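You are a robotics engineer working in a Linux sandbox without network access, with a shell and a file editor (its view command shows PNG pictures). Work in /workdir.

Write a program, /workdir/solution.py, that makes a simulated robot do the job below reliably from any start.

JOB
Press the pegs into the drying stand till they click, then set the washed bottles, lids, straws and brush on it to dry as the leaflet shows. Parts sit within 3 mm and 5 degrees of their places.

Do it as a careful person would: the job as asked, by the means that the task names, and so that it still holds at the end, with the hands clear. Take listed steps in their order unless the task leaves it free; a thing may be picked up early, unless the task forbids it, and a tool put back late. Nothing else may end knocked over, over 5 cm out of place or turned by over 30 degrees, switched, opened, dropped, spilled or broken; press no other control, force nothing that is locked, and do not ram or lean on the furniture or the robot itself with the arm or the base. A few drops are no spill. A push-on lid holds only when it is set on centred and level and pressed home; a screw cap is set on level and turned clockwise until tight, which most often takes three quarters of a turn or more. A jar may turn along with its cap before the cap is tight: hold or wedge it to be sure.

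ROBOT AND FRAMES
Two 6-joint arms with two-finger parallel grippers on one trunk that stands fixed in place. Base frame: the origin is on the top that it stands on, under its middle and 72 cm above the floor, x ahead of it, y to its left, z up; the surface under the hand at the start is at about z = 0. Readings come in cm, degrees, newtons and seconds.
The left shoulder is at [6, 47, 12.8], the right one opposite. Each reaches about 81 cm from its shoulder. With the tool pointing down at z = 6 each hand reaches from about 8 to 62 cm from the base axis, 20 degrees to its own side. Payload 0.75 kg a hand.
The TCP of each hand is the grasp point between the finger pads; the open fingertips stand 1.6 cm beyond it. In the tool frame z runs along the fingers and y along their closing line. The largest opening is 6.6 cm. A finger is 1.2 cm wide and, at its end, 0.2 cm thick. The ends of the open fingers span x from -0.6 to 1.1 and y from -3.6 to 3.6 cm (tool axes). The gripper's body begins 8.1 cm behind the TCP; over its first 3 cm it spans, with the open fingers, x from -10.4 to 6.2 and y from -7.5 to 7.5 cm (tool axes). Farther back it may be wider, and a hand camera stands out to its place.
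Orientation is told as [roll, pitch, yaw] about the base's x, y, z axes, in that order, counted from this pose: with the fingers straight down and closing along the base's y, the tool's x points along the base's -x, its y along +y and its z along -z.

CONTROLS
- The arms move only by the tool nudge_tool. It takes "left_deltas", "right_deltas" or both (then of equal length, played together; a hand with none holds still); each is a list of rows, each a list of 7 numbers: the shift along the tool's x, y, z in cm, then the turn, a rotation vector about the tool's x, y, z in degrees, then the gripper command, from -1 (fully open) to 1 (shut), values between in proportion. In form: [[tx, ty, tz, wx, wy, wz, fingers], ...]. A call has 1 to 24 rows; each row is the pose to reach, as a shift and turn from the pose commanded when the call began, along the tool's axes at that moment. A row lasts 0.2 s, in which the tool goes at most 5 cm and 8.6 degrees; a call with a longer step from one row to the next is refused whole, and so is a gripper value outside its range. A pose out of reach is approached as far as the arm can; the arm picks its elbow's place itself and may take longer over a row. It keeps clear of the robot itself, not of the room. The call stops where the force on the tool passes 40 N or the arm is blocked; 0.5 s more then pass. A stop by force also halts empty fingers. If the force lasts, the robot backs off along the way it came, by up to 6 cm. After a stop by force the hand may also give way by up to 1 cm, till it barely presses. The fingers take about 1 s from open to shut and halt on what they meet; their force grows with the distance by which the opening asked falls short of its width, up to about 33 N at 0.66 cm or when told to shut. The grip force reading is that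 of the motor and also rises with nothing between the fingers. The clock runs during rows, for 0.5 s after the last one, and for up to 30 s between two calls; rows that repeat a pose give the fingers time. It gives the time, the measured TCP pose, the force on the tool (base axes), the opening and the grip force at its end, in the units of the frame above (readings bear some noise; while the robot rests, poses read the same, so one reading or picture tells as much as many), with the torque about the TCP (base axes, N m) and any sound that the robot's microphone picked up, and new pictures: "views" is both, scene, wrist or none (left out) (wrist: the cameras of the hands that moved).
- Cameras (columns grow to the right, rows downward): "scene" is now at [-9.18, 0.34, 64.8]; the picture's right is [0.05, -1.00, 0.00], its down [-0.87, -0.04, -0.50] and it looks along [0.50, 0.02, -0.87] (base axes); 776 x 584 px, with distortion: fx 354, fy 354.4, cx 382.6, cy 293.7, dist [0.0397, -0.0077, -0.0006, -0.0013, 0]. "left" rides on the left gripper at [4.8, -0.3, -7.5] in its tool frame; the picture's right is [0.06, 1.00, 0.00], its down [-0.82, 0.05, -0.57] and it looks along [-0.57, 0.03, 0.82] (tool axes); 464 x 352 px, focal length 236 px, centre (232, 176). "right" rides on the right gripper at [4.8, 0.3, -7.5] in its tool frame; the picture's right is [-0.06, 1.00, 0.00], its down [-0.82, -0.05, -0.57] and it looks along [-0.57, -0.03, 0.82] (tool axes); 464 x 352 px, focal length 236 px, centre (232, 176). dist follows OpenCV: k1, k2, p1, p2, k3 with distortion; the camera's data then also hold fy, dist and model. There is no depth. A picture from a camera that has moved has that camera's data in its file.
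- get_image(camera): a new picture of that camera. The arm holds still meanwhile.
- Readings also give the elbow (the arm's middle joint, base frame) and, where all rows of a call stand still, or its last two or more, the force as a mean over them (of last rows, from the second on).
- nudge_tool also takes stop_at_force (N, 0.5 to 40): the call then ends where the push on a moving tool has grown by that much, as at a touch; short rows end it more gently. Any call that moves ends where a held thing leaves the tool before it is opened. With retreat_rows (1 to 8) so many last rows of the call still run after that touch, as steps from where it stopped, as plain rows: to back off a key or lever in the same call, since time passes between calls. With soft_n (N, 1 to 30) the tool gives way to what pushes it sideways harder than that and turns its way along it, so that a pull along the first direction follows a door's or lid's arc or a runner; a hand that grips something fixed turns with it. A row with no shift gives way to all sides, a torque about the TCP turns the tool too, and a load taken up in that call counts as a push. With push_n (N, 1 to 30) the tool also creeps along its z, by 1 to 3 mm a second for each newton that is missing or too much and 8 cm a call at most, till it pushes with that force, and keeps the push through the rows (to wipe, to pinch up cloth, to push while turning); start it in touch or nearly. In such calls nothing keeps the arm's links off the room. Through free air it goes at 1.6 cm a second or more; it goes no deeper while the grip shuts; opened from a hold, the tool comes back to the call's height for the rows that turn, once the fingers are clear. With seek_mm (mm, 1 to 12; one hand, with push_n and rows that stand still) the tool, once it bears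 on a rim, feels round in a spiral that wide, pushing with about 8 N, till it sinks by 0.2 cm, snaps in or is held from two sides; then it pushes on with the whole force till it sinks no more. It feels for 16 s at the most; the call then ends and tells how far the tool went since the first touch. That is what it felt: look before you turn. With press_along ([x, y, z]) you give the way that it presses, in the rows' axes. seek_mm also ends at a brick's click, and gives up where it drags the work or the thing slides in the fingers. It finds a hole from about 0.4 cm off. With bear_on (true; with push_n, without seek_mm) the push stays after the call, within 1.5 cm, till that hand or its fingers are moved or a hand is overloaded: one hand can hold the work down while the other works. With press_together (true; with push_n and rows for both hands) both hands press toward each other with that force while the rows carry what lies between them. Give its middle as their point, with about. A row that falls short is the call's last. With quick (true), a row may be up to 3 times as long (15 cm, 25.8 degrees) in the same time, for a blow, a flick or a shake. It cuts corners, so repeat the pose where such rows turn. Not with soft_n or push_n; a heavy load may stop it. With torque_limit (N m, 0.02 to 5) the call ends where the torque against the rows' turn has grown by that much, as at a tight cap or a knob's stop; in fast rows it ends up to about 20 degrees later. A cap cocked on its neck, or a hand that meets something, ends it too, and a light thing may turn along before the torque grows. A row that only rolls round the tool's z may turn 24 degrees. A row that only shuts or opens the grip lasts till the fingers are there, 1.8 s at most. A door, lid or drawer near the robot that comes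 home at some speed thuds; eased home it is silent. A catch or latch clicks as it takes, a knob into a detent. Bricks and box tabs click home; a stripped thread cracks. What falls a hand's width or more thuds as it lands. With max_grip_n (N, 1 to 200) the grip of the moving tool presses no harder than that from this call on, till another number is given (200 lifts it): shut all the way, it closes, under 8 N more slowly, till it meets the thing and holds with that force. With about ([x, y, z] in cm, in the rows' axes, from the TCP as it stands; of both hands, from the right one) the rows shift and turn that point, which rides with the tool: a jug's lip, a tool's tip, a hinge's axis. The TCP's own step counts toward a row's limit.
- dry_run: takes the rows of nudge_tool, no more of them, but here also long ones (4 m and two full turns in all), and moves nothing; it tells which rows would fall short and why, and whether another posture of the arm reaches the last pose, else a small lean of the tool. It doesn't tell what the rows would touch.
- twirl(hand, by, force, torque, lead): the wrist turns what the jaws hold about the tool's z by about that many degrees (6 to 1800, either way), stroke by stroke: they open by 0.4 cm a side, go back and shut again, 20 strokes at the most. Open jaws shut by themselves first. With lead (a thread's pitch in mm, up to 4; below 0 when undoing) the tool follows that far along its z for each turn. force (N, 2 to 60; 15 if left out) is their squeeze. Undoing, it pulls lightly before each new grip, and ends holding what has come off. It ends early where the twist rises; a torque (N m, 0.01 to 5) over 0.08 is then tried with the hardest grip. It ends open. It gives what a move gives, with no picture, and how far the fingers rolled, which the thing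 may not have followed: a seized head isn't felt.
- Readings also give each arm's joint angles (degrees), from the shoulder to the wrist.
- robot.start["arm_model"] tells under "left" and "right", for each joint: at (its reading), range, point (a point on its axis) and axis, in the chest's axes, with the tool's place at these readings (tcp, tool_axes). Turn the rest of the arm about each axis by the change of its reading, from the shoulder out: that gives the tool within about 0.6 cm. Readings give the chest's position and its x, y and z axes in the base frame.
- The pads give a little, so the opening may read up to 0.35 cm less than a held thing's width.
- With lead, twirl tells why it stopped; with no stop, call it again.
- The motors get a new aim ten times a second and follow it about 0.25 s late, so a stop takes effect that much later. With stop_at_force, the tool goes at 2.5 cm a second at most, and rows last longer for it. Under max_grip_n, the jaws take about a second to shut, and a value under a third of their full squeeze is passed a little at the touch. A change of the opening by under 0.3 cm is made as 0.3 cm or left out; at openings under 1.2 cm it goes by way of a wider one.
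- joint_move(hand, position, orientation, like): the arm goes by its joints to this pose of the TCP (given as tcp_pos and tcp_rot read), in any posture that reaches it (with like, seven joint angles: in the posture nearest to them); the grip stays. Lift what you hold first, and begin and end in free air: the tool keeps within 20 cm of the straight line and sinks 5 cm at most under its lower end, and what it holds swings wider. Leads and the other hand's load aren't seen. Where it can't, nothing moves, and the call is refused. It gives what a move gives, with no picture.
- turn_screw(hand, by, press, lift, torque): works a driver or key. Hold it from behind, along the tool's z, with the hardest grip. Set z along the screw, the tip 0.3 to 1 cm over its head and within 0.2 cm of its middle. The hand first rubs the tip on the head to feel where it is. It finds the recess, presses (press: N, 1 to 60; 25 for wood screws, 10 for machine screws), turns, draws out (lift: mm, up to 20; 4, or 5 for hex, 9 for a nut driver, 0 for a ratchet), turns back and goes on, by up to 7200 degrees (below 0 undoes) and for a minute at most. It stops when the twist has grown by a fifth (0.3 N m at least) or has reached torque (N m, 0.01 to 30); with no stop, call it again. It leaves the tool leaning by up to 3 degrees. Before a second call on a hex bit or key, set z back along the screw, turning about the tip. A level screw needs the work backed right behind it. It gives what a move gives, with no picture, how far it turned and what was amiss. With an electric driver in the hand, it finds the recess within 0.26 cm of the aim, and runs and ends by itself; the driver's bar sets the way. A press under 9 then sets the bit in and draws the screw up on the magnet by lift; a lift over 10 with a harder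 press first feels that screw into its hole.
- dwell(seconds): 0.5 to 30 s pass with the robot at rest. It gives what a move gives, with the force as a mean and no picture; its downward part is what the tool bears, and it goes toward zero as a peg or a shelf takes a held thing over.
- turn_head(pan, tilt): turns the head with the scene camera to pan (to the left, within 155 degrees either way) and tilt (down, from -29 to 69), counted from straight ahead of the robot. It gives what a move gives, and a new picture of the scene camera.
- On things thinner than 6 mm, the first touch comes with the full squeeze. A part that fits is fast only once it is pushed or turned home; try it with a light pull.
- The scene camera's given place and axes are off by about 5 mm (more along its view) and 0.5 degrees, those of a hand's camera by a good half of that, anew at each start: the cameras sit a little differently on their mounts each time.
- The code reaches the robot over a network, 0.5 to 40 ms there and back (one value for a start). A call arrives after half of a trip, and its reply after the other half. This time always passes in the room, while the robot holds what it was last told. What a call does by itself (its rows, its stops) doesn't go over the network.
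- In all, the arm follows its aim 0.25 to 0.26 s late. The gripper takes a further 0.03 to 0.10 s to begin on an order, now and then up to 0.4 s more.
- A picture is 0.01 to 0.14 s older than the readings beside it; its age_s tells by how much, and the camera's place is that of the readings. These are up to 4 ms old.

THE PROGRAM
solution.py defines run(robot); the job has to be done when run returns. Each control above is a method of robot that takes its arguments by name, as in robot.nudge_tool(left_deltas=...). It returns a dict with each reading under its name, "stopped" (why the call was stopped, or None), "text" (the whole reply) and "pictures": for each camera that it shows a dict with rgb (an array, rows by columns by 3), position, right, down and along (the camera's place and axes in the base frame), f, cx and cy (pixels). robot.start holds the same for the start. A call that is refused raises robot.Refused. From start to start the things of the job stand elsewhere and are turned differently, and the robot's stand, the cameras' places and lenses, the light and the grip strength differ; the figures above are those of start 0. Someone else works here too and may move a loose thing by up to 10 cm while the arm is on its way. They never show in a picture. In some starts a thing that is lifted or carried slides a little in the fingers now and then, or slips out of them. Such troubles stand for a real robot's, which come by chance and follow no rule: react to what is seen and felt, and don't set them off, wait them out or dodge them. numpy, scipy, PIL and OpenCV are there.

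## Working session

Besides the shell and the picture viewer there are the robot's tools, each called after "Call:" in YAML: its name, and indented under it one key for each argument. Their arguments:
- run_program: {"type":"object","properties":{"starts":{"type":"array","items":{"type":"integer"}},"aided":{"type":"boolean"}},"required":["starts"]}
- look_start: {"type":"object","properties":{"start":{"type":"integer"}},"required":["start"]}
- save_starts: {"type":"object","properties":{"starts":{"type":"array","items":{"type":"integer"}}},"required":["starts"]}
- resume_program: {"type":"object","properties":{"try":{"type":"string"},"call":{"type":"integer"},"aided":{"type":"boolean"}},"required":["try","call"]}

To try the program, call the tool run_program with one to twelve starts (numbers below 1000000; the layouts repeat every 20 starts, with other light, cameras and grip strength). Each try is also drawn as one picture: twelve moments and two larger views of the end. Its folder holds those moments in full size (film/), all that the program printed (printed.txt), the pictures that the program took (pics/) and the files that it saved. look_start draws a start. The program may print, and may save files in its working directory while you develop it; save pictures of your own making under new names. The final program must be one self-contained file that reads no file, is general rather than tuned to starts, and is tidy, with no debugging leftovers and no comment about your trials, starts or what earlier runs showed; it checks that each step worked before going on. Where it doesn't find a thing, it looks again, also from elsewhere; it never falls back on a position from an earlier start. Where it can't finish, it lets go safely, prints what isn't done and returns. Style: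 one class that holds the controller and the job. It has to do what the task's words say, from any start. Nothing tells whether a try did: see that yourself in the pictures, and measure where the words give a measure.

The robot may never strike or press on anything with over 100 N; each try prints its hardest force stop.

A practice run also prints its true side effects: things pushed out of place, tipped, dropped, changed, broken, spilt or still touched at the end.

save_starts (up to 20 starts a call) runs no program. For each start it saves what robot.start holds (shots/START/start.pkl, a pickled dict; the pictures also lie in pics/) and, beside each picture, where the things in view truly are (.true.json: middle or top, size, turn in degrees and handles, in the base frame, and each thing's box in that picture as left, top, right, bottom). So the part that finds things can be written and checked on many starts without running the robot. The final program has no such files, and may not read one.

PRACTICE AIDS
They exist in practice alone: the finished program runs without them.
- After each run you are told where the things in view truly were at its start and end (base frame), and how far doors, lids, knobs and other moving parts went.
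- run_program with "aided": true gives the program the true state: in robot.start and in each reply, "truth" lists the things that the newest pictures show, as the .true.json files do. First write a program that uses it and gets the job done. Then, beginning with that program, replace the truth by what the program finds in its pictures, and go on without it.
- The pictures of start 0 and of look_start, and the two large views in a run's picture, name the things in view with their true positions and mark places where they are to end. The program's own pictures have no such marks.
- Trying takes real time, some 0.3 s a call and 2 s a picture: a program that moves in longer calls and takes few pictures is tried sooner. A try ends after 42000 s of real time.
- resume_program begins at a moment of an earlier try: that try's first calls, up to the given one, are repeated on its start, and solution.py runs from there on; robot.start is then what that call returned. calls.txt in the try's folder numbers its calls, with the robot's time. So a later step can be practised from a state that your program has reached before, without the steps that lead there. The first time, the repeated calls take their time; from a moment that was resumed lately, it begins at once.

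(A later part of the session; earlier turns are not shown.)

```bash
cd /workdir && cat p1_base.py
```

```text
"""Assembles the drying stand and loads it as its leaflet shows.

One Kalman filter holds the errors of the arms and cameras and the pose of every part; it is fed by fitting the
parts' outlines to the pictures. Grips and paths are planned on that estimate, and every step is checked against new
pictures and readings. Lengths are in cm and angles in degrees; poses are 4 x 4 matrices.
"""
from types import SimpleNamespace as Record

import cv2
import numpy as np

X, Y, Z = np.eye(3)


# ---------------------------------------------------------------- poses

def turn(axis, degrees):
    """Rotations about the coordinate axis 0, 1 or 2."""
    c, s = np.cos(np.radians(degrees)), np.sin(np.radians(degrees))
    i, j = (axis + 1) % 3, (axis + 2) % 3
    R = np.zeros(np.shape(c) + (3, 3))
    R[..., axis, axis], R[..., i, i], R[..., j, j], R[..., j, i], R[..., i, j] = 1, c, c, s, -s
    return R


def pose(R=np.eye(3), t=np.zeros(3)):
    T = np.zeros(np.broadcast(np.asarray(R)[..., 0, 0], np.asarray(t)[..., 0]).shape + (4, 4))
    T[..., :3, :3], T[..., :3, 3], T[..., 3, 3] = R, t, 1
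    return T


def invert(T):
    R = T[..., :3, :3].swapaxes(-1, -2)
    return pose(R, -(R @ T[..., :3, 3:])[..., 0])


def carry(T, points):
    """Points (n, 3) moved by one or many poses."""
    return points @ T[..., :3, :3].swapaxes(-1, -2) + T[..., None, :3, 3]


def adjoint(T):
    """Takes a small shift and turn (radians) along the axes of T to the frame that T is given in."""
    R = T[:3, :3]
    return np.block([[R, np.cross(T[:3, 3], R.T).T], [np.zeros((3, 3)), R]])


def rotation_vector(R):
    return np.degrees(cv2.Rodrigues(np.ascontiguousarray(R))[0].ravel())


def pointing(azimuth, tilt):
    """The rotation whose z leans from upright by tilt toward azimuth and whose y stays level."""
    return turn(2, azimuth) @ turn(1, tilt)


def length(v):
    return np.linalg.norm(v, axis=-1)


def angle_between(a, b):
    return np.degrees(np.arctan2(length(np.cross(a, b)), (a * b).sum(-1)))


# ---------------------------------------------------------------- arms

SIDE = {'left': -1, 'right': 1}
TOOL_DOWN = np.diag([-1., 1., -1.])
UPPER_ARM, FOREARM, HAND = np.array([5.955, 0., 30.]), 30., 19.98
JOINT_LOW = np.array([-100., -60., 22., -172., 12., -172.])  # the wrist is always bent the same way
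JOINT_HIGH = np.array([120., 67., 170., 172., 123., 172.])
STIFFNESS = np.array([43., 265., 227., 10., 37., 10.])  # N m per radian
PARKED = np.array([0., -25., 100., 0., 85., 0.])
FULL_OPENING = 6.6

# The arm as balls (x, y, z, radius) in the tool frame; a finger's y counts from its pad.
FINGER_BALLS = np.array([(.25 + side * spread, y, z, r) for side in (-1, 1) for spread, y, z, r in (
    (.3, .15, 1.3, .3), (.4, .3, .65, .35), (.5, .4, 0, .45), (.65, .5, -.8, .55), (.8, .65, -1.8, .7),
    (1.1, .85, -3.1, .9), (1.4, 1.1, -4.6, 1.2))] + [(.25, 1.2, -6.2, 1.7)])
HAND_BALLS = np.array([(.2, y, -8.1, 1.9) for y in np.linspace(-6.2, 6.2, 7)] + [
    (5.2, 0, -7.9, 1.3), (-4.7, 0, -11.7, 1.8), (-8.2, 0, -11.4, 2.9),
    (-.7, 0, -11, 3.3), (0, 0, -15, 3.3), (0, 0, -19.5, 3.6)])
LINK_STEPS = np.linspace(.14, 1, 7)[:, None]
BALL_RADII = np.r_[FINGER_BALLS[:, 3], FINGER_BALLS[:, 3], HAND_BALLS[:, 3], np.full(2 * len(LINK_STEPS), 3.6)]
IS_FINGER = np.arange(len(BALL_RADII)) < 2 * len(FINGER_BALLS)


def forward(hand, q):
    """Tool pose, elbow, wrist and joint axes in the shoulder's frame for joint angles (..., 6)."""
    side = SIDE[hand]
    upper = turn(2, side * q[..., 0]) @ turn(1, q[..., 1])
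    fore = upper @ turn(1, q[..., 2]) @ turn(2, side * q[..., 3])
    R = fore @ turn(1, q[..., 4]) @ turn(2, side * q[..., 5])
    elbow = upper @ UPPER_ARM
    wrist = elbow + FOREARM * fore[..., 2]
    axes = [side * Z, upper[..., 1], upper[..., 1], side * fore[..., 2], fore[..., 1], side * R[..., 2]]
    return Record(tool=pose(R, wrist + HAND * R[..., 2]), elbow=elbow, wrist=wrist, axes=axes)


def joint_twists(chain):
    """The motion of the tool, as a twist about the shoulder, per radian of each joint."""
    points = [np.zeros(3), np.zeros(3), chain.elbow, chain.wrist, chain.wrist, chain.wrist]
    return np.c_[np.cross(points, chain.axes), chain.axes].T


def inverse(hand, T):
    """Joint angles for tool poses in the shoulder's frame; NaN where a pose is out of reach."""
    side, upper = SIDE[hand], length(UPPER_ARM)
    wrist = T[..., :3, 3] - HAND * T[..., :3, 2]
    waist = np.degrees(np.arctan2(wrist[..., 1], wrist[..., 0]))
    cosine = (length(wrist) ** 2 - upper ** 2 - FOREARM ** 2) / (2 * upper * FOREARM)
    bend = np.arccos(np.where(abs(cosine) < 1, cosine, np.nan))
    lean = np.arctan2(length(wrist[..., :2]), wrist[..., 2])
    lean = lean - np.arctan2(FOREARM * np.sin(bend), upper + FOREARM * np.cos(bend))
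    crook = np.arctan2(UPPER_ARM[0], UPPER_ARM[2])
    M = pointing(waist, np.degrees(lean + bend)).swapaxes(-1, -2) @ T[..., :3, :3]
    return np.degrees(np.stack([
        side * np.radians(waist), lean - crook, bend + crook, side * np.arctan2(M[..., 1, 2], M[..., 0, 2]),
        np.arccos(M[..., 2, 2].clip(-1, 1)), side * np.arctan2(M[..., 2, 1], -M[..., 2, 0])], -1))


def arm_balls(chain, opening):
    """Middles of the balls that stand for the arm, in the shoulder's frame."""
    finger = FINGER_BALLS[:, :3] + Y * opening / 2
    hand = carry(chain.tool, np.vstack([finger, finger * [1, -1, 1], HAND_BALLS[:, :3]]))
    elbow, wrist = chain.elbow[..., None, :], chain.wrist[..., None, :]
    return np.concatenate([hand, wrist + (elbow - wrist) * LINK_STEPS, elbow * (1 - LINK_STEPS)], -2)


def dead_zone(hand, q):
    """Middle and half width of the band in which each joint may rest off its aim, from weight and friction."""
    chain = forward(hand, q)
    outward = turn(2, SIDE[hand] * q[..., 0])[..., 0]
    grip = chain.wrist + 8 * chain.tool[..., :3, 2]
    load = .098 * ((.7 * chain.elbow + .3 * chain.wrist + .8 * grip) * outward).sum(-1)[..., None]
    shoulder = np.eye(6)[1]
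    return [0, 0, .4, 0, 0, 0] + .24 * load * shoulder, [.2, .55, .4, .2, .35, .3] + .085 * abs(load) * shoulder


def subdivide(hand, path, step, twist):
    """A joint path with points put in, so that the tool goes at most step cm and twist degrees between two."""
    points = []
    for a, b in zip(path, path[1:]):
        tools = forward(hand, np.linspace(a, b, 9)).tool
        hops = invert(tools[:-1]) @ tools[1:]
        angles = np.degrees(np.arccos(((np.trace(hops, axis1=1, axis2=2) - 2) / 2).clip(-1, 1)))
        count = max(8 * length(hops[:, :3, 3]).max() / step, max(8 * angles.max(), abs(b - a).max()) / twist)
        points.append(np.linspace(a, b, int(count) + 2)[1:])
    return np.vstack(points)


# ---------------------------------------------------------------- parts

NONE, GREEN, TEAL, ORANGE, RED, BLUE, WHITE, DARK, PALE, GREY, BRISTLES = range(11)
COLOUR_NAMES = {TEAL: 'teal', ORANGE: 'orange', RED: 'red'}
STAND_HALF, STAND_RIM, STAND_FLOOR, SOCKET_TOP = np.array([15.5, 8.5]), 1.95, .65, 2.2
BACK_ROW, FRONT_ROW = ([(x, y) for x in (-10.8, -2.4, 6.)] for y in (4.3, -4.3))
SMALL_TUBES, BIG_TUBE = [(12.4, y) for y in (.8, -2.6, -6.)], (12.4, 5.4)
SMALL_TUBE_TOP, BIG_TUBE_TOP = 3.78, 4.8


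def solid(profile, colours, at=(0., 0.)):
    """A solid of revolution from its profile (height, radius) and the colour of each strip between two points."""
    h, r = np.array(profile, float).T
    dh, dr = np.diff(h), np.diff(r)
    dh = np.where(abs(dh) < 1e-3, 1e-3, dh)
    slant = np.hypot(dh, dr)
    return Record(h=h, r=r, dh=dh, dr=dr, slant=slant, colour=np.broadcast_to(colours, dh.shape),
                  at=np.array([*at, 0.]))


def tube(at, radius, top, bore, chamfer, colour):
    profile = [(STAND_FLOOR, 0), (STAND_FLOOR, radius), (top, radius), (top, bore + chamfer), (top - chamfer, bore),
               (STAND_FLOOR + .05, bore), (STAND_FLOOR + .05, 0)]
    return solid(profile, [colour] * 4 + [DARK] * 2, at)


def part(name, colour, profile, hull, rests, grips, leans, squeeze, extras=()):
    """A kind of part, with its origin at the end that goes onto the stand.

    hull: cylinders (from, to, radius) that enclose it; rests: tilts at which it can lie or stand; grips: heights at
    which to take it, the best first; leans: angles between fingers and axis, the best first; squeeze: grip force.
    """
    shape = solid(profile, colour)
    return Record(name=name, colour=colour, solids=[shape, *extras], hull=np.array(hull, float), rests=rests,
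                  grips=grips, leans=leans, squeeze=squeeze, top=shape.h.max(), anchor=Z * shape.h.max() / 2)


STAND = Record(
    name='stand', colour=GREEN, rests=[0], anchor=np.array([*BIG_TUBE, 3.]),
    solids=[tube(at, 1., SOCKET_TOP, .51, .18, GREY) for at in BACK_ROW + FRONT_ROW]
    + [tube(at, .87, SMALL_TUBE_TOP, .42, .2, GREEN) for at in SMALL_TUBES]
    + [tube(BIG_TUBE, 1.17, BIG_TUBE_TOP, .64, .21, GREEN)])
TALL_PEG = part(
    'tall peg', GREEN,
    [(1.2, 0), (1.2, 2), (1.56, 2), (1.56, 1.36), (2, 1.36), (3.2, .48), (11.8, .48), (11.9, .38), (11.9, 0)],
    hull=[(0, 1.2, .5), (1.2, 1.6, 2), (1.6, 2.8, 1.4), (2.8, 11.9, .5)], rests=[0, 98, 40],
    grips=[6, 8, 10], leans=[45, 35, 55, 65, 25, -35, -50], squeeze=33)
MUSHROOM_PEG = part(
    'mushroom peg', GREEN,
    [(1.2, 0), (1.2, .98), (1.55, .98), (1.55, .49), (5.15, .49), (5.15, 1.52), (6.05, 1.52), (6.05, 0)],
    hull=[(0, 5.15, .5), (1.2, 1.6, 1), (5.15, 6.05, 1.55)], rests=[0, 82, 180],
    grips=[5.6], leans=[35, 45, 25, 55, 65, 125, 145, -30, -45], squeeze=33)
BOTTLES = [part(
    f'{COLOUR_NAMES[colour]} bottle', colour,
    [(0, 0), (0, 1.77), (1.92, 1.77), (3.45, 2.54), (13.8, 2.54), (13.95, 2.39), (13.95, 0)],
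    hull=[(0, 2.5, 1.9), (2.5, 14, 2.56)], rests=[180, 90, 0],
    grips=[9.5, 11.5, 7.5, 5.5], leans=[55, 65, 45, 35, -125, -115, -135, -45, 135], squeeze=20)
    for colour in (TEAL, ORANGE, RED)]
LIDS = [part(
    f'{COLOUR_NAMES[colour]} lid', colour,
    [(0, 0), (0, 2.2), (2.04, 2.2), (2.16, 2.08), (2.16, .6), (3.14, .6), (3.24, .5), (3.24, 0)],
    hull=[(0, 2.16, 2.22), (2.16, 3.24, .6)], rests=[0, 146, 90, 180],
    grips=[1.4, 1.], leans=[30, 40, 20, 50, 60, 10, -20, -35, -125, -145, 135], squeeze=15)
    for colour in (TEAL, ORANGE, RED)]
BRUSH = part(
    'brush', BLUE, [(0, 0), (0, .33), (.25, .58), (12.6, .58), (12.85, .33), (12.85, 0)],
    hull=[(0, 13, .6), (13, 18.6, 1.5)], rests=[86, 94],
    grips=[8.5, 9.5, 7.5], leans=[55, 65, 50, -45, -55, 35], squeeze=25,
    extras=[solid([(13.2, 0), (13.2, 1.4), (18.4, 1.4), (18.4, 0)], BRISTLES)])
STRAW = part(
    'straw', WHITE, [(0, 0), (0, .4), (13.9, .4), (13.9, 0)], hull=[(0, 13.9, .42)], rests=[90],
    grips=[8.5, 10, 7], leans=[55, 65, 50, -45, -55, 35], squeeze=12)


def resting_height(kind, tilt):
    """How high a part's origin is when the part rests on a level top at this tilt."""
    c, s = np.cos(np.radians(tilt)), np.sin(np.radians(tilt))
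    return -(kind.hull[:, :2] * c - kind.hull[:, 2:] * s).min()


def grip_pose(height, lean, depth):
    """The tool in a part's frame, with the part's axis this deep beyond the TCP."""
    return pose(turn(1, -lean) @ TOOL_DOWN, Z * height) @ pose(t=[-.3, 0, -depth])
```

```bash
cd /workdir && cat p2_vision.py
```

```text
# ---------------------------------------------------------------- pictures

# For each colour: a mix of red, green and blue that falls off at the edge of such a thing.
MIX = {GREEN: (-.5, 1, -.5), TEAL: (-1, .5, .5), ORANGE: (.55, 0, -1), RED: (.6, -1.1, .5), BLUE: (-.5, -.5, 1),
       WHITE: (.1, .3, .6), DARK: (-.3, -.5, -.2), PALE: (-.65, 0, 1)}
# Middle and half width of the hue, and the least saturation.
HUES = {GREEN: (92, 34, .33), TEAL: (176, 22, .3), ORANGE: (26, 13, .66), RED: (356, 16, .42), BLUE: (220, 18, .42)}
# Of two colours that meet, the one of higher rank is searched for.
RANK = np.array([0, 3, 3, 2, 3, 3, 1, 4, 0, 0, 0])
CORNERS = np.array([[x, y, z] for x in (-1, 1) for y in (-1, 1) for z in (0, 1)], float)
# The edges of a finger that its camera sees, as (x, y from the pad, z), and a point inside the finger.
FINGER_EDGES = np.array([[(-.18, 0, 1.6), (-.87, 0, -2.5)], [(.83, 0, 1.6), (-.18, 0, 1.6)],
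                         [(.83, .13, 1.6), (1.52, 1.21, -1.5)]])
FINGER_INSIDE = np.array([.5, .5, 0])


def develop(picture, node):
    """A picture without lens distortion, as maps of how much each pixel is like each colour."""
    f, c = np.array([picture['f'], picture.get('fy', picture['f'])]), np.array([picture['cx'], picture['cy']])
    rgb = picture['rgb']
    if 'dist' in picture:
        rgb = cv2.undistort(rgb, np.array([[f[0], 0, c[0]], [0, f[1], c[1]], Z]), np.array(picture['dist'], float))
    smooth = cv2.GaussianBlur(rgb.astype(np.float32), (0, 0), .6)
    hue, saturation, value = cv2.split(cv2.cvtColor(smooth, cv2.COLOR_RGB2HSV))
    like = {}
    for colour, (middle, half, least) in HUES.items():
        like[colour] = (((half - abs((hue - middle + 180) % 360 - 180)) / 6 + .5).clip(0, 1)
                        * ((saturation - least) / .12 + .5).clip(0, 1) * ((value * saturation - 10) / 8).clip(0, 1))
    like[PALE] = like[WHITE] = ((.34 - saturation) / .12 + .5).clip(0, 1) * ((value - 50) / 20).clip(0, 1)
    return Record(node=node, f=f, c=c, size=np.array(rgb.shape[1::-1]), rgb=rgb, like=like, value=value,
                  level={colour: smooth @ np.float32(mix) for colour, mix in MIX.items()},
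                  black=np.float32((value < 62) & (saturation < .4)),
                  wood=np.float32((abs(hue - 33) < 14) & (abs(saturation - .48) < .17)))


def sample(image, uv):
    flat = uv.reshape(len(uv), -1, 2).astype(np.float32)
    return cv2.remap(image, flat, None, cv2.INTER_LINEAR, borderMode=cv2.BORDER_REPLICATE).reshape(uv.shape[:-1])


def project(view, points):
    """Pixels and depths of points."""
    local = (points - view.t) @ view.R
    return local[..., :2] / np.maximum(local[..., 2:], .5) * view.f + view.c, local[..., 2]


def in_frame(view, points):
    uv, depth = project(view, points)
    return (depth > 2) & ((uv > 4) & (uv < view.size - 5)).all(-1)


def rays(view, uv):
    return np.c_[(uv - view.c) / view.f, np.ones(len(uv))] @ view.R.T


def on_level(view, uv, height):
    direction = rays(view, uv)
    return view.t + direction * (height - view.t[2]) / np.minimum(direction[:, 2:], -1e-3)


def stage(view, kind, T, owner=None):
    """The solids of a thing at the pose T that may show in a view, each with its box in the picture."""
    staged = []
    for shape in kind.solids:
        frame, width = T @ pose(t=shape.at), shape.r.max()
        uv, depth = project(view, carry(frame, CORNERS * [width, width, np.ptp(shape.h)] + Z * shape.h.min()))
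        if depth.max() > 1 and (uv.max(0) > -40).all() and (uv.min(0) < view.size + 40).all():
            staged.append(Record(shape=shape, frame=frame, eye=(view.t - frame[:3, 3]) @ frame[:3, :3], owner=owner,
                                 low=uv.min(0), high=uv.max(0), scale=view.f[0] / max(depth.mean(), 4)))
    return staged


def cast(view, uv, staged):
    """Depth and colour of the nearest staged solid at each pixel."""
    directions, depth, colour = rays(view, uv), np.full(len(uv), 1e3), np.zeros(len(uv), int)
    for item in staged:
        inside = np.flatnonzero(((uv >= item.low) & (uv <= item.high)).all(1))
        if not len(inside):
            continue
        shape, eye, d = item.shape, item.eye, directions[inside] @ item.frame[:3, :3]
        start, slope = shape.h[:-1], shape.dr / shape.dh
        radius = shape.r[:-1] + slope * (eye[2] - start)
        a = (d[:, :2] ** 2).sum(1)[:, None] - (slope * d[:, 2:]) ** 2
        b = (d[:, :2] @ eye[:2])[:, None] - slope * radius * d[:, 2:]
        square = b * b - a * (eye[:2] @ eye[:2] - radius ** 2)
        root = np.sqrt(square.clip(0))
        t = np.stack([-b - root, -b + root]) / np.where(abs(a) < 1e-12, 1e-12, a)
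        along = (eye[2] + t * d[:, 2:] - start) / shape.dh
        t = np.where((square > 0) & (t > .5) & (along >= 0) & (along <= 1), t, 1e3).min(0)
        nearer = t.min(1) < depth[inside]
        depth[inside[nearer]], colour[inside[nearer]] = t.min(1)[nearer], shape.colour[t.argmin(1)[nearer]]
    return depth, colour


def outline(item, gap):
    """Points and tangents on the rims and flanks where a staged solid may show an edge."""
    shape, eye = item.shape, item.eye
    away, toward = np.hypot(eye[0], eye[1]) + 1e-9, np.arctan2(eye[1], eye[0])
    swing = shape.dh * away
    facing = -shape.dr * (eye[2] - shape.h[:-1]) - shape.dh * shape.r[:-1]
    points, tangents = [np.zeros((0, 3))], [np.zeros((0, 3))]
    for i in np.flatnonzero(shape.r > .05):
        count = int(np.clip(2 * np.pi * shape.r[i] * item.scale / gap, 10, 48))
        angle = (np.arange(count) + .5) * 2 * np.pi / count
        below, above = (swing[k] * np.cos(angle) + facing[k] > 0 for k in (i - 1, i))
        angle = angle[(below | above) if shape.colour[i - 1] != shape.colour[i] else below != above] + toward
        c, s = np.cos(angle), np.sin(angle)
        points.append(np.c_[shape.r[i] * c, shape.r[i] * s, 0 * c + shape.h[i]])
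        tangents.append(np.c_[-s, c, 0 * c])
    for k in np.flatnonzero(abs(facing) < abs(swing)):
        count = int(min(shape.slant[k] * item.scale / gap + .5, 32))
        share = (np.arange(count)[:, None] + .5) / max(count, 1)
        for angle in toward + np.arccos(-facing[k] / swing[k]) * np.array([1, -1]):
            radial = X * np.cos(angle) + Y * np.sin(angle)
            along = radial * shape.dr[k] + Z * shape.dh[k]
            points.append(radial * shape.r[k] + Z * shape.h[k] + share * along)
            tangents.append(np.tile(along, (count, 1)))
    return carry(item.frame, np.vstack(points)), np.vstack(tangents) @ item.frame[:3, :3].T


def picture_normals(view, points, tangents):
    normals = (np.cross(tangents, points - view.t) @ view.R)[:, :2]
    return normals / (length(normals)[:, None] + 1e-12)


def select(edges, keep):
    return Record(**{name: values[keep] for name, values in vars(edges).items()})


def join(groups):
    return Record(**{name: np.concatenate([vars(edges)[name] for edges in groups]) for name in vars(groups[0])})


def solid_edges(view, staged, owners, gap=4.):
    """Visible points where a colour of the owners' solids ends, with outward normals in the picture."""
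    points, tangents, owner = [np.zeros((0, 3))], [np.zeros((0, 3))], []
    for item in staged:
        if item.owner in owners:
            on, along = outline(item, gap)
            points.append(on)
            tangents.append(along)
            owner += [item.owner] * len(on)
    points, tangents = np.vstack(points), np.vstack(tangents)
    normals, (uv, depth) = picture_normals(view, points, tangents), project(view, points)
    probes = np.vstack([uv + step * normals for step in (-.1, .1, -1.6, 1.6)])
    nearest, colours = (values.reshape(4, len(uv)) for values in cast(view, probes, staged))
    flip = RANK[colours[1]] > RANK[colours[0]]
    inner, outer, far_inner, far_outer = np.where(flip, colours[[1, 0, 3, 2]], colours)
    keep = (in_frame(view, points) & (inner != outer) & (RANK[inner] > 0) & (far_inner == inner) & (far_outer != inner)
            & (abs(nearest[:2].min(0) - depth) < .45) & (colours != BRISTLES).all(0))
    normals = np.where(flip[:, None], -normals, normals)
    return select(Record(points=points, normals=normals, colour=inner, owner=np.array(owner, int)), keep)


def line_edges(view, lines, inside, colour, owner, count):
    """Edge points along straight lines (n, 2, 3), with their normals turned away from a point inside."""
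    along = lines[:, 1:] - lines[:, :1]
    points = (lines[:, :1] + np.linspace(.06, .94, count)[:, None] * along).reshape(-1, 3)
    normals = picture_normals(view, points, np.repeat(along[:, 0], count, 0))
    outward = project(view, points)[0] - project(view, points + .01 * (inside - points))[0]
    normals = normals * np.sign((outward * normals).sum(1))[:, None]
    edges = Record(points=points, normals=normals, colour=np.full(len(points), colour), owner=np.full(len(points), owner))
    return select(edges, in_frame(view, points))


def rim_edges(view, T, owner):
    """The outline of the stand's base: its foot on the sides that face the camera, its rim on the others."""
    corners = np.array([(1, 1), (1, -1), (-1, -1), (-1, 1), (1, 1)]) * STAND_HALF
    eye, lines = carry(invert(T), view.t[None])[0], []
    for a, b in zip(corners, corners[1:]):
        height = 0 if (eye[:2] - a) @ (a + b) > 0 else STAND_RIM
        lines.append(carry(T, np.array([[*a, height], [*b, height]])))
    return line_edges(view, np.array(lines), T[:3, 3] + Z * STAND_FLOOR, PALE, owner, 18)


def finger_edges(view, tool, opening, owner):
    groups = []
    for mirror in ([1, 1, 1], [1, -1, 1]):
        lines, inside = (carry(tool, (p + Y * opening / 2) * mirror) for p in (FINGER_EDGES, FINGER_INSIDE[None]))
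        groups.append(line_edges(view, lines, inside, DARK, owner, 14))
    return join(groups)


def behind_balls(eye, points, middles, radii):
    """Which points a ball hides from the eye; the eye's own housing does not count."""
    distance, middles = length(points - eye), middles - eye
    along = (points - eye) / distance[:, None] @ middles.T
    nearest = np.minimum(along.clip(0), distance[:, None])
    gap = length(middles) ** 2 - 2 * nearest * along + nearest ** 2
    return ((gap < radii ** 2) & (length(middles) > radii + .8)).any(1)


def contrast(view, uv, edges, inset):
    """How much each edge point, tried at the pixels uv (tries, points, 2), looks like such an edge: up to 1."""
    score = np.zeros(uv.shape[:-1])
    for colour in np.unique(edges.colour):
        chosen = edges.colour == colour
        step = edges.normals[chosen] * inset * (2 if colour == PALE else 1)
        inner, outer = uv[:, chosen] - step, uv[:, chosen] + step
        if colour in (WHITE, DARK):
            ratio = np.log((sample(view.value, inner) + 10) / (sample(view.value, outer) + 10))
            found = -ratio / .5 if colour == DARK else (ratio / .25).clip(-1, 1) * sample(view.like[WHITE], inner)
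        else:
            found = sample(view.like[colour], inner) - sample(view.like[colour], outer)
        score[:, chosen] = found.clip(-.3, 1)
    return score


def find_edges(view, edges, reach):
    """Pixels along each normal to the best edge within reach, and whether there is one."""
    uv = project(view, edges.points)[0]
    offset, found = np.zeros(len(uv)), np.zeros(len(uv), bool)
    for colour in np.unique(edges.colour):
        chosen = np.flatnonzero(edges.colour == colour)
        normals, limit = edges.normals[chosen, None], reach[chosen, None]
        steps = np.arange(-np.ceil(limit.max()) - 3, np.ceil(limit.max()) + 3.1, .5)
        line, aside = uv[chosen, None] + steps[:, None] * normals, normals[..., ::-1] * [.6, -.6]
        level, value, like = ((sample(image, line + aside) + sample(image, line - aside)) / 2 for image in (
            view.level[colour], view.value, view.like.get(colour, view.value)))
        fall, at = level[:, :-4] - level[:, 4:], steps[4:-4]
        brighter = value[:, 1:-7] / value[:, 7:-1].clip(1)
        if colour == DARK:
            gate = ((.75 - brighter) / .15).clip(0, 1)
        else:
            gate = np.maximum(like[:, 1:-7], like[:, :-8])
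            gate *= ((brighter - 1.06) / .1).clip(0, 1) if colour == WHITE else 1 - .8 * like[:, 8:]
            if colour != PALE:
                drop = (level[:, 1:-7] - level[:, 8:]) / (abs(level[:, 1:-7]) + 5)
                gate *= (drop / (.15 if colour == WHITE else .5)).clip(0, 1)
        middle = fall[:, 2:-2]
        peak = (middle >= fall[:, 1:-3]) & (middle >= fall[:, 3:-1]) & (middle > 2.5) & (gate > .35) & (abs(at) <= limit)
        score = peak * np.sqrt(middle.clip(0)) * gate * np.exp(-(at / limit) ** 2)
        best, rows = score.argmax(1), np.arange(len(chosen))
        before, top, after = (fall[rows, best + k] for k in (0, 2, 4))
        offset[chosen] = at[best] + ((before - after) / np.minimum(2 * (before + after - 2 * top), -1e-6)).clip(-.5, .5)
        found[chosen] = score[rows, best] > 0
    return offset, found


def pixel_motion(view, points):
    """How the pixels of points move (points, 2, 6) with a twist of the points."""
    local = (points - view.t) @ view.R
    slope = np.concatenate([np.tile(np.eye(2), (len(local), 1, 1)), -local[:, :2, None] / local[:, 2:, None]], 2)
    slope = slope * view.f[:, None] / local[:, 2:, None] @ view.R.T
    return np.concatenate([slope, np.cross(points[:, None], slope)], 2)


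def kind_edges(view, kind, T, gap):
    """The edges that a lone thing of this kind would show at the pose T."""
    edges = solid_edges(view, stage(view, kind, T, 0), [0], gap)
    if kind is STAND:
        return join([select(edges, edges.colour == GREEN), rim_edges(view, T, 0)])
    return edges


def match(view, kind, pixels):
    """For each way that a kind can rest: how well it fits with its anchor on the best of these pixels."""
    results = []
    for tilt in kind.rests:
        reach = 30 if kind is STAND else kind.top * abs(np.sin(np.radians(tilt)))
        for azimuth in np.linspace(0, 180 if kind is STRAW else 360, int(min(5 * reach + 1, 72)), endpoint=False):
            R = pointing(azimuth, tilt)
            anchor = R @ kind.anchor
            spots = on_level(view, pixels, anchor[2] + (0 if kind is STAND else resting_height(kind, tilt) + .5)) - anchor
            middle = spots.mean(0)
            edges = kind_edges(view, kind, pose(R, middle), 6)
            if len(edges.points) < 10:
                continue
            uv = project(view, edges.points + (spots - middle)[:, None])[0]
            score = contrast(view, uv, edges, 2.5 if kind is STRAW else 2).mean(1)
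            if kind is STRAW:  # a bright line that goes on beyond the straw's ends is a rim
                flanks = select(edges, abs((edges.points - middle) @ R[:, 2] - kind.top / 2) > kind.top / 2 - 2.5)
                beyond = flanks.points + np.sign((flanks.points - middle - anchor) @ R[:, 2])[:, None] * 3 * R[:, 2]
                if len(beyond):
                    uv = project(view, beyond + (spots - middle)[:, None])[0]
                    score -= .7 * contrast(view, uv, flanks, 2.5).clip(0).mean(1)
            for best in np.argsort(-score)[:2]:
                results.append(Record(score=score[best], pose=pose(R, spots[best]), size=len(edges.points),
                                      usual=tilt == kind.rests[0]))
    return results


def roughness(view, points):
    """How speckled the picture is round these points."""
    speckle = abs(np.log(view.value + 10) - cv2.GaussianBlur(np.log(view.value + 10), (0, 0), 1.5))
    return np.median(sample(speckle, project(view, points)[0][None]))


# ---------------------------------------------------------------- the room

SHOULDERS = {hand: np.array([6., -47. * side, 12.8]) for hand, side in SIDE.items()}
TABLE_LOW, TABLE_HIGH = np.array([-7., -56.]), np.array([66., 65.])
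LEAFLET_CORNER, LEAFLET_TOP = np.array([44., 20.]), 33.  # the hands keep out of the table's far left corner
TABLE_GRID = np.array([(x, y, 0.) for x in range(-4, 62) for y in range(-42, 42)])
RIM_HEIGHT = 1.9  # of the trays and the stand; only fingers go lower
# The robot's own fixed parts as cylinders (one end, other end, radius).
ROBOT_FRAME = [((1, 0, 0), (1, 0, 3), 5.5), ((1, 0, 0), (-12, 0, 64), 3.5)] + [
    ((6, y, 0), (6, y, top), radius) for y in (47, -47) for top, radius in ((2, 11.5), (9, 7.5))]


def cylinder_gaps(points, cylinders):
    """Distance of points (..., 3) from the nearest cylinder (middle, axis, half length, radius, rounding)."""
    middle, axis, (half, radius, rounding) = cylinders[:, :3], cylinders[:, 3:6], cylinders[:, 6:].T
    along = points @ axis.T - (middle * axis).sum(1)
    square = (points ** 2).sum(-1)[..., None] - 2 * points @ middle.T + (middle ** 2).sum(1)
    across, along = np.sqrt((square - along ** 2).clip(0)) - radius, abs(along) - half
    return (np.hypot(across.clip(0), along.clip(0)) + np.maximum(across, along).clip(None, 0) - rounding).min(-1)


def cylinder(a, b, radius):
    a, b = np.array(a, float), np.array(b, float)
    return [*(a + b) / 2, *(b - a) / length(b - a), length(b - a) / 2, radius, 0]


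def surface_balls(kind):
    """Small balls (x, y, z, radius) that stand for a carried part."""
    balls = []
    for low, high, radius in kind.hull:
        ring = turn(2, np.arange(0, 360, 45))[:, :2, 0] * (radius - .4) if radius > .7 else [(0, 0)]
        for z in np.linspace(low + .2, high - .2, int((high - low) / (2 if radius > .7 else 1)) + 2):
            balls += [(x, y, z, min(radius, .55)) for x, y in ring]
    return np.array(balls)


def posture_cost(q):
    """Infinite outside the joint ranges, and higher near their ends and near a straight elbow or wrist."""
    room = np.minimum(q - JOINT_LOW, JOINT_HIGH - q)
    cost = (np.exp(-np.nan_to_num(room).clip(0) / [4, 4, 9, 6, 10, 6]) * [2, 2, 12, 2, 4, 2]).sum(-1)
    cost += (q[..., 3] / 100) ** 2 + (q[..., 5] / 200) ** 2
    return np.where((room > 0).all(-1), cost, np.inf)
```

```bash
cd /workdir && cat p3_job.py
```

```text
SPINS = pose(turn(2, np.arange(0, 360, 15)))
DEPTHS = (.3, .8, 1.2, 1.5)
BACK_OFF = 6.  # from a grip, along the fingers
HOVER = 2.5  # over the point where a part begins to enter its place
ATTEMPTS = 6


class DryingStandJob:
    """The estimate of the scene, the control of the arms and the job itself.

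    A step that does not work raises RuntimeError; the job then gets the hands free, looks again and goes on.
    """

    def __init__(self, robot):
        self.robot, self.random = robot, np.random.default_rng(0)
        self.nodes, self.covariance = [], np.zeros((0, 0))
        self.cameras = {'scene': self.add_node(None, self.given_pose(robot.start), [.7] * 3 + [.7] * 3)}
        self.arms = {}
        for hand, side in SIDE.items():
            base = self.add_node(None, pose(t=SHOULDERS[hand]), [.35] * 3 + [.35] * 3)
            arm = self.arms[hand] = self.add_node(base, None, [1.2, 1.5, 1.5, 3.5, 3.5, 3.5])
            vars(arm).update(hand=hand, offset=np.zeros(6), angles=None, grip=-1., load=None,
                             way=np.ones(6), extra_lag=np.zeros((2, 6)))
            mount = pose(turn(2, 3.43 * side) @ turn(1, -35.1) @ turn(2, 90), [4.75, .29 * side, -7.53])
            self.cameras[hand] = self.add_node(arm, mount, [.18, .18, .35, .3, .3, .3])
        self.stand = self.add_body(STAND)
        self.places = self.leaflet()
        self.parts = [self.add_body(place.kind) for place in self.places]
        self.bare = np.zeros(len(TABLE_GRID), bool)
        self.read(robot.start)
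        for arm in self.arms.values():
            arm.aim = arm.angles

    @staticmethod
    def leaflet():
        """The places on the stand in the leaflet's order: where each part's origin rests and where it enters."""
        def place(kind, at, rest, entry, support=None):
            return Record(kind=kind, pose=pose(t=[*at, rest]), entry=entry - rest, support=support, part=None,
                          snaps=kind in (TALL_PEG, MUSHROOM_PEG))
        seat = SOCKET_TOP - 1.2
        tall = [place(TALL_PEG, at, seat, SOCKET_TOP) for at in BACK_ROW]
        short = [place(MUSHROOM_PEG, at, seat, SOCKET_TOP) for at in FRONT_ROW]
        bottles = [place(kind, at, seat + 1.56, seat + TALL_PEG.top, peg) for kind, at, peg in zip(BOTTLES, BACK_ROW, tall)]
        top = seat + MUSHROOM_PEG.top
        lids = [place(kind, at, top - 1.8, top, peg) for kind, at, peg in zip(LIDS, FRONT_ROW, short)]
        straws = [place(STRAW, at, STAND_FLOOR, SMALL_TUBE_TOP) for at in SMALL_TUBES]
        return tall + short + bottles[::-1] + lids[::-1] + [place(BRUSH, BIG_TUBE, STAND_FLOOR, BIG_TUBE_TOP)] + straws

    # ------------------------------------------------------------ the estimate

    def add_node(self, parent, T, spread):
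        """Six unknowns: the error of a pose relative to its parent or, without a pose, of an arm's joints."""
        first = len(self.covariance)
        node = Record(parent=parent, pose=T, number=len(self.nodes), slot=slice(first, first + 6))
        self.nodes.append(node)
        self.covariance = np.pad(self.covariance, (0, 6))
        self.covariance[node.slot, node.slot] = np.diag(np.radians(spread) if T is None else self.sigmas(spread)) ** 2
        return node

    def add_body(self, kind):
        body = self.add_node(None, pose(), np.ones(6))
        body.kind, body.found, body.ever_found = kind, False, False
        return body

    @staticmethod
    def sigmas(spread):
        return np.r_[spread[:3], np.radians(spread[3:])]

    @staticmethod
    def given_pose(reply):
        picture = reply['pictures']['scene']
        u, _, v = np.linalg.svd(np.array([picture['right'], picture['down'], picture['along']], float).T)
        return pose(u @ v, picture['position'])

    def where(self, node):
        if node is None:
            return pose()
        if node.pose is None:
            return self.where(node.parent) @ forward(node.hand, node.angles + node.offset).tool
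        return self.where(node.parent) @ node.pose

    def twists(self, node):
        """How a node moves with each unknown."""
        if node is None:
            return np.zeros((6, len(self.covariance)))
        twists = self.twists(node.parent)
        if node.pose is None:
            chain = forward(node.hand, node.angles + node.offset)
            twists[:, node.slot] += adjoint(self.where(node.parent)) @ joint_twists(chain)
        else:
            twists[:, node.slot] += adjoint(self.where(node))
        return twists

    def correct(self, change):
        for node in self.nodes:
            step = change[node.slot]
            if node.pose is None:
                node.offset = node.offset + np.degrees(step)
            else:
                node.pose = node.pose @ pose(cv2.Rodrigues(step[3:])[0], step[:3])

    def loosen(self, node, spread):
        """Adds doubt about a pose: along the hand's axes if it is held, else along the table's, about its middle."""
        T = self.where(node)
        if node.parent is not None and node.parent.pose is None:
            axes = self.where(node.parent)
        else:
            axes = pose(t=T[:3, 3] + T[:3, 2] * getattr(getattr(node, 'kind', None), 'top', 0) / 2)
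        root = adjoint(invert(T) @ axes) * self.sigmas(spread)
        self.covariance[node.slot, node.slot] += root @ root.T

    def assume(self, body, parent, T, spread):
        """Forgets what was known of a body and takes it to be at T, relative to its new parent."""
        body.parent, body.pose, body.found, body.ever_found = parent, T, True, True
        self.covariance[body.slot], self.covariance[:, body.slot] = 0, 0
        self.loosen(body, spread)

    def read(self, reply):
        """Takes over the readings; the farther a joint has gone, the less its error is known."""
        self.reading = reply
        for hand, arm in self.arms.items():
            roll, pitch, yaw = reply[hand + '_tcp_rot']
            tool = pose(turn(2, yaw) @ turn(1, pitch) @ turn(0, roll) @ TOOL_DOWN, reply[hand + '_tcp_pos'] - SHOULDERS[hand])
            angles, joints = inverse(hand, tool), np.delete(reply[hand + '_joint angles'], 2)
            angles = angles if (abs(angles - joints) < 3).all() else joints
            if arm.angles is not None:
                drift = np.radians([.05, .05, .05, .12, .12, .12]) ** 2 * length(angles - arm.angles) / 60
                self.covariance[arm.slot, arm.slot] += np.diag(drift)
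            arm.angles, arm.opening = angles, reply[hand + '_grip_width']

    def aim_view(self, view):
        T = self.where(view.node)
        view.R, view.t = T[:3, :3], T[:3, 3]

    def known(self):
        return [body for body in [self.stand] + self.parts if body.found]

    def stage_known(self, view):
        return [item for body in self.known() for item in stage(view, body.kind, self.where(body), body.number)]

    def balls(self, hand, q, opening):
        arm = self.arms[hand]
        return carry(arm.parent.pose, arm_balls(forward(hand, q + arm.offset), opening))

    def hidden_by_arms(self, eye, points):
        middles = np.vstack([self.balls(hand, arm.angles, arm.opening) for hand, arm in self.arms.items()])
        return behind_balls(eye, points, middles, np.tile(BALL_RADII + .1, 2))

    def expected_edges(self, view, nodes):
        """The edges that these bodies (for an arm: its fingers) should show, and how their pixels move."""
        self.aim_view(view)
        staged, numbers = self.stage_known(view), [node.number for node in nodes]
        groups = [solid_edges(view, staged, numbers)]
        if self.stand.number in numbers:
            rim = rim_edges(view, self.where(self.stand), self.stand.number)
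            groups.append(select(rim, cast(view, project(view, rim.points)[0], staged)[1] == NONE))
        edges = join(groups)
        if len(edges.points):
            inner = project(view, edges.points)[0] - 1.5 * edges.normals
            black = (sample(view.black, inner[None])[0] > .5) & (edges.colour != DARK)
            edges = select(edges, ~black & ~self.hidden_by_arms(view.t, edges.points))
        arm = view.node.parent
        if arm is not None and arm.number in numbers:
            edges = join([edges, finger_edges(view, self.where(arm), arm.opening, arm.number)])
        edges.motion = np.zeros((len(edges.points), 2, len(self.covariance)))
        for number in np.unique(edges.owner):
            chosen = edges.owner == number
            relative = self.twists(self.nodes[number]) - self.twists(view.node)
            edges.motion[chosen] = pixel_motion(view, edges.points[chosen]) @ relative
        return edges

    def coarse_search(self, views, nodes, root):
        """Tries many corrections that the doubt allows; gives the best, in units of that doubt."""
        groups = [(view, self.expected_edges(view, nodes)) for view in views]
        groups = [(view, select(edges, slice(None, None, len(edges.points) // 130 + 1)))
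                  for view, edges in groups if len(edges.points)]
        if not groups:
            return np.zeros(len(root))
        motion = np.vstack([edges.motion for _, edges in groups]) @ root
        _, strengths, ways = np.linalg.svd(motion.reshape(-1, len(root)), full_matrices=False)
        if strengths[0] < 1.5 * np.sqrt(len(motion)) or len(motion) < 8:
            return np.zeros(len(root))
        # a shift along the edges hardly changes the fit, so it can be tried in wide steps to the last
        across = np.einsum('ni,nij->nj', np.vstack([edges.normals for _, edges in groups]), motion @ ways[:7].T)
        _, strengths, mix = np.linalg.svd(across, full_matrices=False)
        spread, ways, best = strengths / np.sqrt(len(motion)), mix @ ways[:7], np.zeros((1, 7))
        for pixels, count in ((1e3, int(min(12 * spread[0] * spread[1], 5000)) + 300), (3, 600), (1.5, 400), (.7, 400), (.4, 300)):
            noise = self.random.normal(size=(count, len(ways))) * np.minimum(1.1, pixels / (spread + 1e-9))
            tries = np.vstack([best, best[self.random.integers(len(best), size=count)] + noise])
            score = sum(contrast(view, project(view, edges.points)[0] + np.tensordot(tries, edges.motion @ (root @ ways.T), (1, 2)),
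                                 edges, 2.2).sum(1) for view, edges in groups)
            best = tries[np.argsort(.004 * (tries ** 2).sum(1) - score / len(motion))[:8]]
        return best[0] @ ways

    def fit(self, views, nodes, focus):
        """Corrects the estimate by the edges of these nodes. Gives the change and, for each node, the number of
        its edge points in view and the share of them that were found."""
        root, size = np.linalg.cholesky(self.covariance + 1e-12 * np.eye(len(self.covariance))), len(self.covariance)
        taken = self.coarse_search(views, focus or nodes, root)
        self.correct(root @ taken)
        for reach in (8, 5, 3.5, 2.5):
            rows, offsets, weights, owners, slack, widening = [], [], [], [], [], []
            for view in views:
                edges = self.expected_edges(view, nodes)
                row = np.einsum('ni,nij->nj', edges.normals, edges.motion) @ root
                scale = view.f[0] / project(view, edges.points)[1]
                noise = np.hypot(.45, .025 * scale)
                limit = np.clip(3 * length(row), 2.5, reach) + .03 * scale
                offset, found = find_edges(view, edges, limit)
                crowd = np.bincount(edges.owner, minlength=1)[edges.owner] / 25
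                rows.append(row)
                offsets.append(np.where(found, offset, 99))
                weights.append(found / np.maximum(noise, limit / 5) ** 2 / crowd.clip(1))
                owners.append(edges.owner)
                slack.append(np.maximum(1.5 * noise, limit / 4))
                # every outline may look a little wider or narrower than it is, in each picture anew
                widening.append((edges.owner[:, None] == np.unique(edges.owner)) * .6 * noise[:, None])
            offset, weight, owner, slack = (np.concatenate(values) for values in (offsets, weights, owners, slack))
            columns = np.cumsum([0] + [block.shape[1] for block in widening])
            A = np.c_[np.vstack(rows), np.vstack([np.pad(block, ((0, 0), (first, columns[-1] - first - block.shape[1])))
                                                  for block, first in zip(widening, columns)])]
            step, before = np.zeros(A.shape[1]), np.pad(taken, (0, columns[-1]))
            for _ in range(4):
                weighted = A * (weight / (1 + ((offset - A @ step) / slack) ** 2))[:, None]
                information = np.eye(len(step)) + weighted.T @ A
                step = np.linalg.solve(information, weighted.T @ offset - before)
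            self.correct(root @ step[:size])
            taken = taken + step[:size]
        self.covariance = root @ np.linalg.inv(information)[:size, :size] @ root.T
        good = abs(offset - A @ step) < 1.3 * slack
        return {node.number: ((owner == node.number).sum(), good[owner == node.number].sum() / max((owner == node.number).sum(), 1))
                for node in nodes}

    def observe(self, views, focus=(), alone=False):
        """Fits all that is known (or the focus alone) to the views, leaving out what they contradict. Gives two
        lists of numbers: the bodies that the views confirm and those that they contradict."""
        bodies, wrong = list(focus) if alone else self.known(), []
        covariance = self.covariance.copy()
        saved = [(node, name, getattr(node, name)) for node in self.nodes for name in ('pose', 'offset') if hasattr(node, name)]
        while bodies:
            tally = self.fit(views, bodies, [body for body in focus if body.number not in wrong])
            needed = {body.number: .5 if any(body is other for other in focus) else .35 for body in bodies}
            failed = [number for number, (count, share) in tally.items() if count >= 12 and share < needed[number]]
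            if not failed:
                return [number for number, (count, _) in tally.items() if count >= 12], wrong
            wrong += failed
            bodies = [body for body in bodies if body.number not in wrong]
            self.covariance = covariance.copy()
            for node, name, value in saved:
                setattr(node, name, value)
        return [], wrong

    # ------------------------------------------------------------ looking for things

    def look(self, *names):
        """New pictures of these cameras, with the readings that belong to them."""
        rows = {hand + '_deltas': [[0] * 6 + [arm.grip]] for hand, arm in self.arms.items() if hand in names}
        shown = 'scene' if not rows else 'both' if 'scene' in names else 'wrist'
        reply = self.robot.nudge_tool(**rows or {'left_deltas': [[0] * 6 + [self.arms['left'].grip]]}, views=shown)
        self.read(reply)
        return [develop(reply['pictures'][name], self.cameras[name]) for name in names]

    def confirm(self, views, *bodies):
        """Measures bodies anew, allowing for a small and then a larger shift; raises if one is not there."""
        for wide in (False, True):
            for body in bodies:
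                if body.parent is not None and body.parent.pose is None:
                    self.loosen(body, [.8, .04, .8, 1, 9, 1] if wide else [.1, .01, .1, .2, 1.2, .2])
                elif body is self.stand:
                    self.loosen(body, [1, 1, 0, 0, 0, 4] if wide else [.15, .15, 0, 0, 0, .5])
                else:
                    self.loosen(body, [.8, .8, .4, 5, 5, 6] if wide else [.2, .2, .03, .3, .3, 1])
            seen, _ = self.observe(views, bodies)
            bodies = [body for body in bodies if body.number not in seen or self.doubled(body)]
            if not bodies:
                return
        for body in bodies:
            body.found = body.parent is not None and body.parent.pose is None
        raise RuntimeError(f'the {bodies[0].kind.name} is not seen where it should be')

    def middle(self, body):
        return carry(self.where(body), body.kind.anchor[None])[0]

    def doubled(self, body):
        return any(other is not body and other.found and other.kind is body.kind
                   and length(self.middle(other) - self.middle(body)) < .7 for other in self.parts)

    def unexplained(self, view, colour):
        """Pixels of a colour that lie over the table and belong to nothing known."""
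        if colour == WHITE:
            ground = cv2.morphologyEx(view.value, cv2.MORPH_OPEN, np.ones((13, 13), np.uint8))
            mask = (view.value > 1.2 * ground) & (view.like[WHITE] > .5) & (view.value > 1.15 * np.median(view.value))
        else:
            mask = view.like[colour] > .6
        uv = np.c_[columns, rows][(rows + columns) % 2 == 0].astype(float)
        spots = on_level(view, uv, 1.5 if colour == WHITE else 5)
        keep = ((spots[:, :2] > TABLE_LOW) & (spots[:, :2] < TABLE_HIGH)).all(1) & ~(spots[:, :2] > LEAFLET_CORNER + 2).all(1)
        if colour == WHITE and self.stand.found:
            beside = abs(carry(invert(self.where(self.stand)), spots)[:, :2]) - STAND_HALF
            keep &= abs(beside.max(1)) > 1
        uv, staged = uv[keep], self.stage_known(view)
        for shift in ((0, 0), (2, 0), (-2, 0), (0, 2), (0, -2)):
            uv = uv[cast(view, uv + shift, staged)[1] != colour]
        return uv

    def agreement(self, views, kind, guess):
        """How well a guess from the first view fits the others, when it may slide a little along its ray."""
        ray = carry(guess.pose, kind.anchor[None])[0] - views[0].t
        slides = np.linspace(-1, 1.8, 11)[:, None] * ray / ray[2]
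        total, count = np.full(len(slides), guess.score * guess.size), guess.size
        for view in views[1:]:
            edges = kind_edges(view, kind, guess.pose, 6)
            uv, depth = project(view, edges.points)
            edges = select(edges, (cast(view, uv, view.staged)[0] > depth - 1) & ~self.hidden_by_arms(view.t, edges.points))
            if len(edges.points):
                total += contrast(view, project(view, edges.points + slides[:, None])[0], edges, 2.5).sum(1)
                count += len(edges.points)
        return Record(score=total.max() / count + .04 * guess.usual, pose=pose(t=slides[total.argmax()] * (count > guess.size)) @ guess.pose)

    def detect(self, views, kinds=(*BOTTLES, TALL_PEG, MUSHROOM_PEG, *LIDS, BRUSH, STRAW)):
        """Looks all over the first view for missing things, the large ones first; the other views tell how they lie."""
        view = views[0]
        for kind in kinds:
            missing = [body for body in [self.stand] + self.parts if body.kind is kind and not body.found]
            guesses, failures = {}, 0
            while missing and failures < 6:
                for each in views:
                    self.aim_view(each)
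                    each.staged = self.stage_known(each)
                pixels = self.unexplained(view, kind.colour)
                cells = (pixels // 70) @ [1, 100]
                patches = [patch for patch in zip(*np.unique(cells, return_counts=True)) if patch[1] > 5]
                for patch in set(patches) - set(guesses):
                    matches = sorted(match(view, kind, pixels[cells == patch[0]]), key=lambda guess: -guess.score)
                    guesses[patch] = [self.agreement(views, kind, guess) for guess in matches[:20] if guess.score > .4]
                best = max((guess for patch in patches for guess in guesses[patch]), key=lambda guess: guess.score, default=None)
                if best is None or best.score < .45:
                    break
                best.score = 0
                if self.adopt(views, missing[0], best.pose):
                    missing.pop(0)
                else:
                    failures += 1

    def adopt(self, views, body, T):
        """Takes a guessed pose for a body if its outline fits there."""
        kind, before = body.kind, (body.parent, body.pose, body.ever_found)
        if kind is BRUSH:
            head = np.array([(x, y, z) for x in (-.6, .6) for y in (-.6, .6) for z in np.linspace(14, 17.5, 12)])
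            T = max(T, T @ pose(turn(1, 180), Z * kind.top), key=lambda end: roughness(views[0], carry(end, head)))
        upright = abs(T[2, 2]) > .99
        self.assume(body, None, T, [.7, .7, .02, .05, .05, 3] if kind is STAND
                    else [.5, .5, .4, 1, 1, 1] if upright else [.6, .6, .6, 4, 4, 5])
        if body.number in self.observe(views, [body], alone=kind is not STAND)[0] and not self.doubled(body):
            return True
        body.found, (body.parent, body.pose, body.ever_found) = False, before
        return False

    def survey(self):
        """Checks all loose things against new pictures from every camera, and looks for those that are gone."""
        views = self.look('scene', *self.arms)
        for number in self.observe(views)[1]:
            body = self.nodes[number]
            body.found = body.parent is not None
        if not self.stand.found:
            self.detect(views[:1], [STAND])
        self.detect(views)
        visible = in_frame(views[0], TABLE_GRID) & ~self.hidden_by_arms(views[0].t, TABLE_GRID)
        self.bare[visible] = sample(views[0].wood, project(views[0], TABLE_GRID[visible])[0][None])[0] > .5
        return views
```

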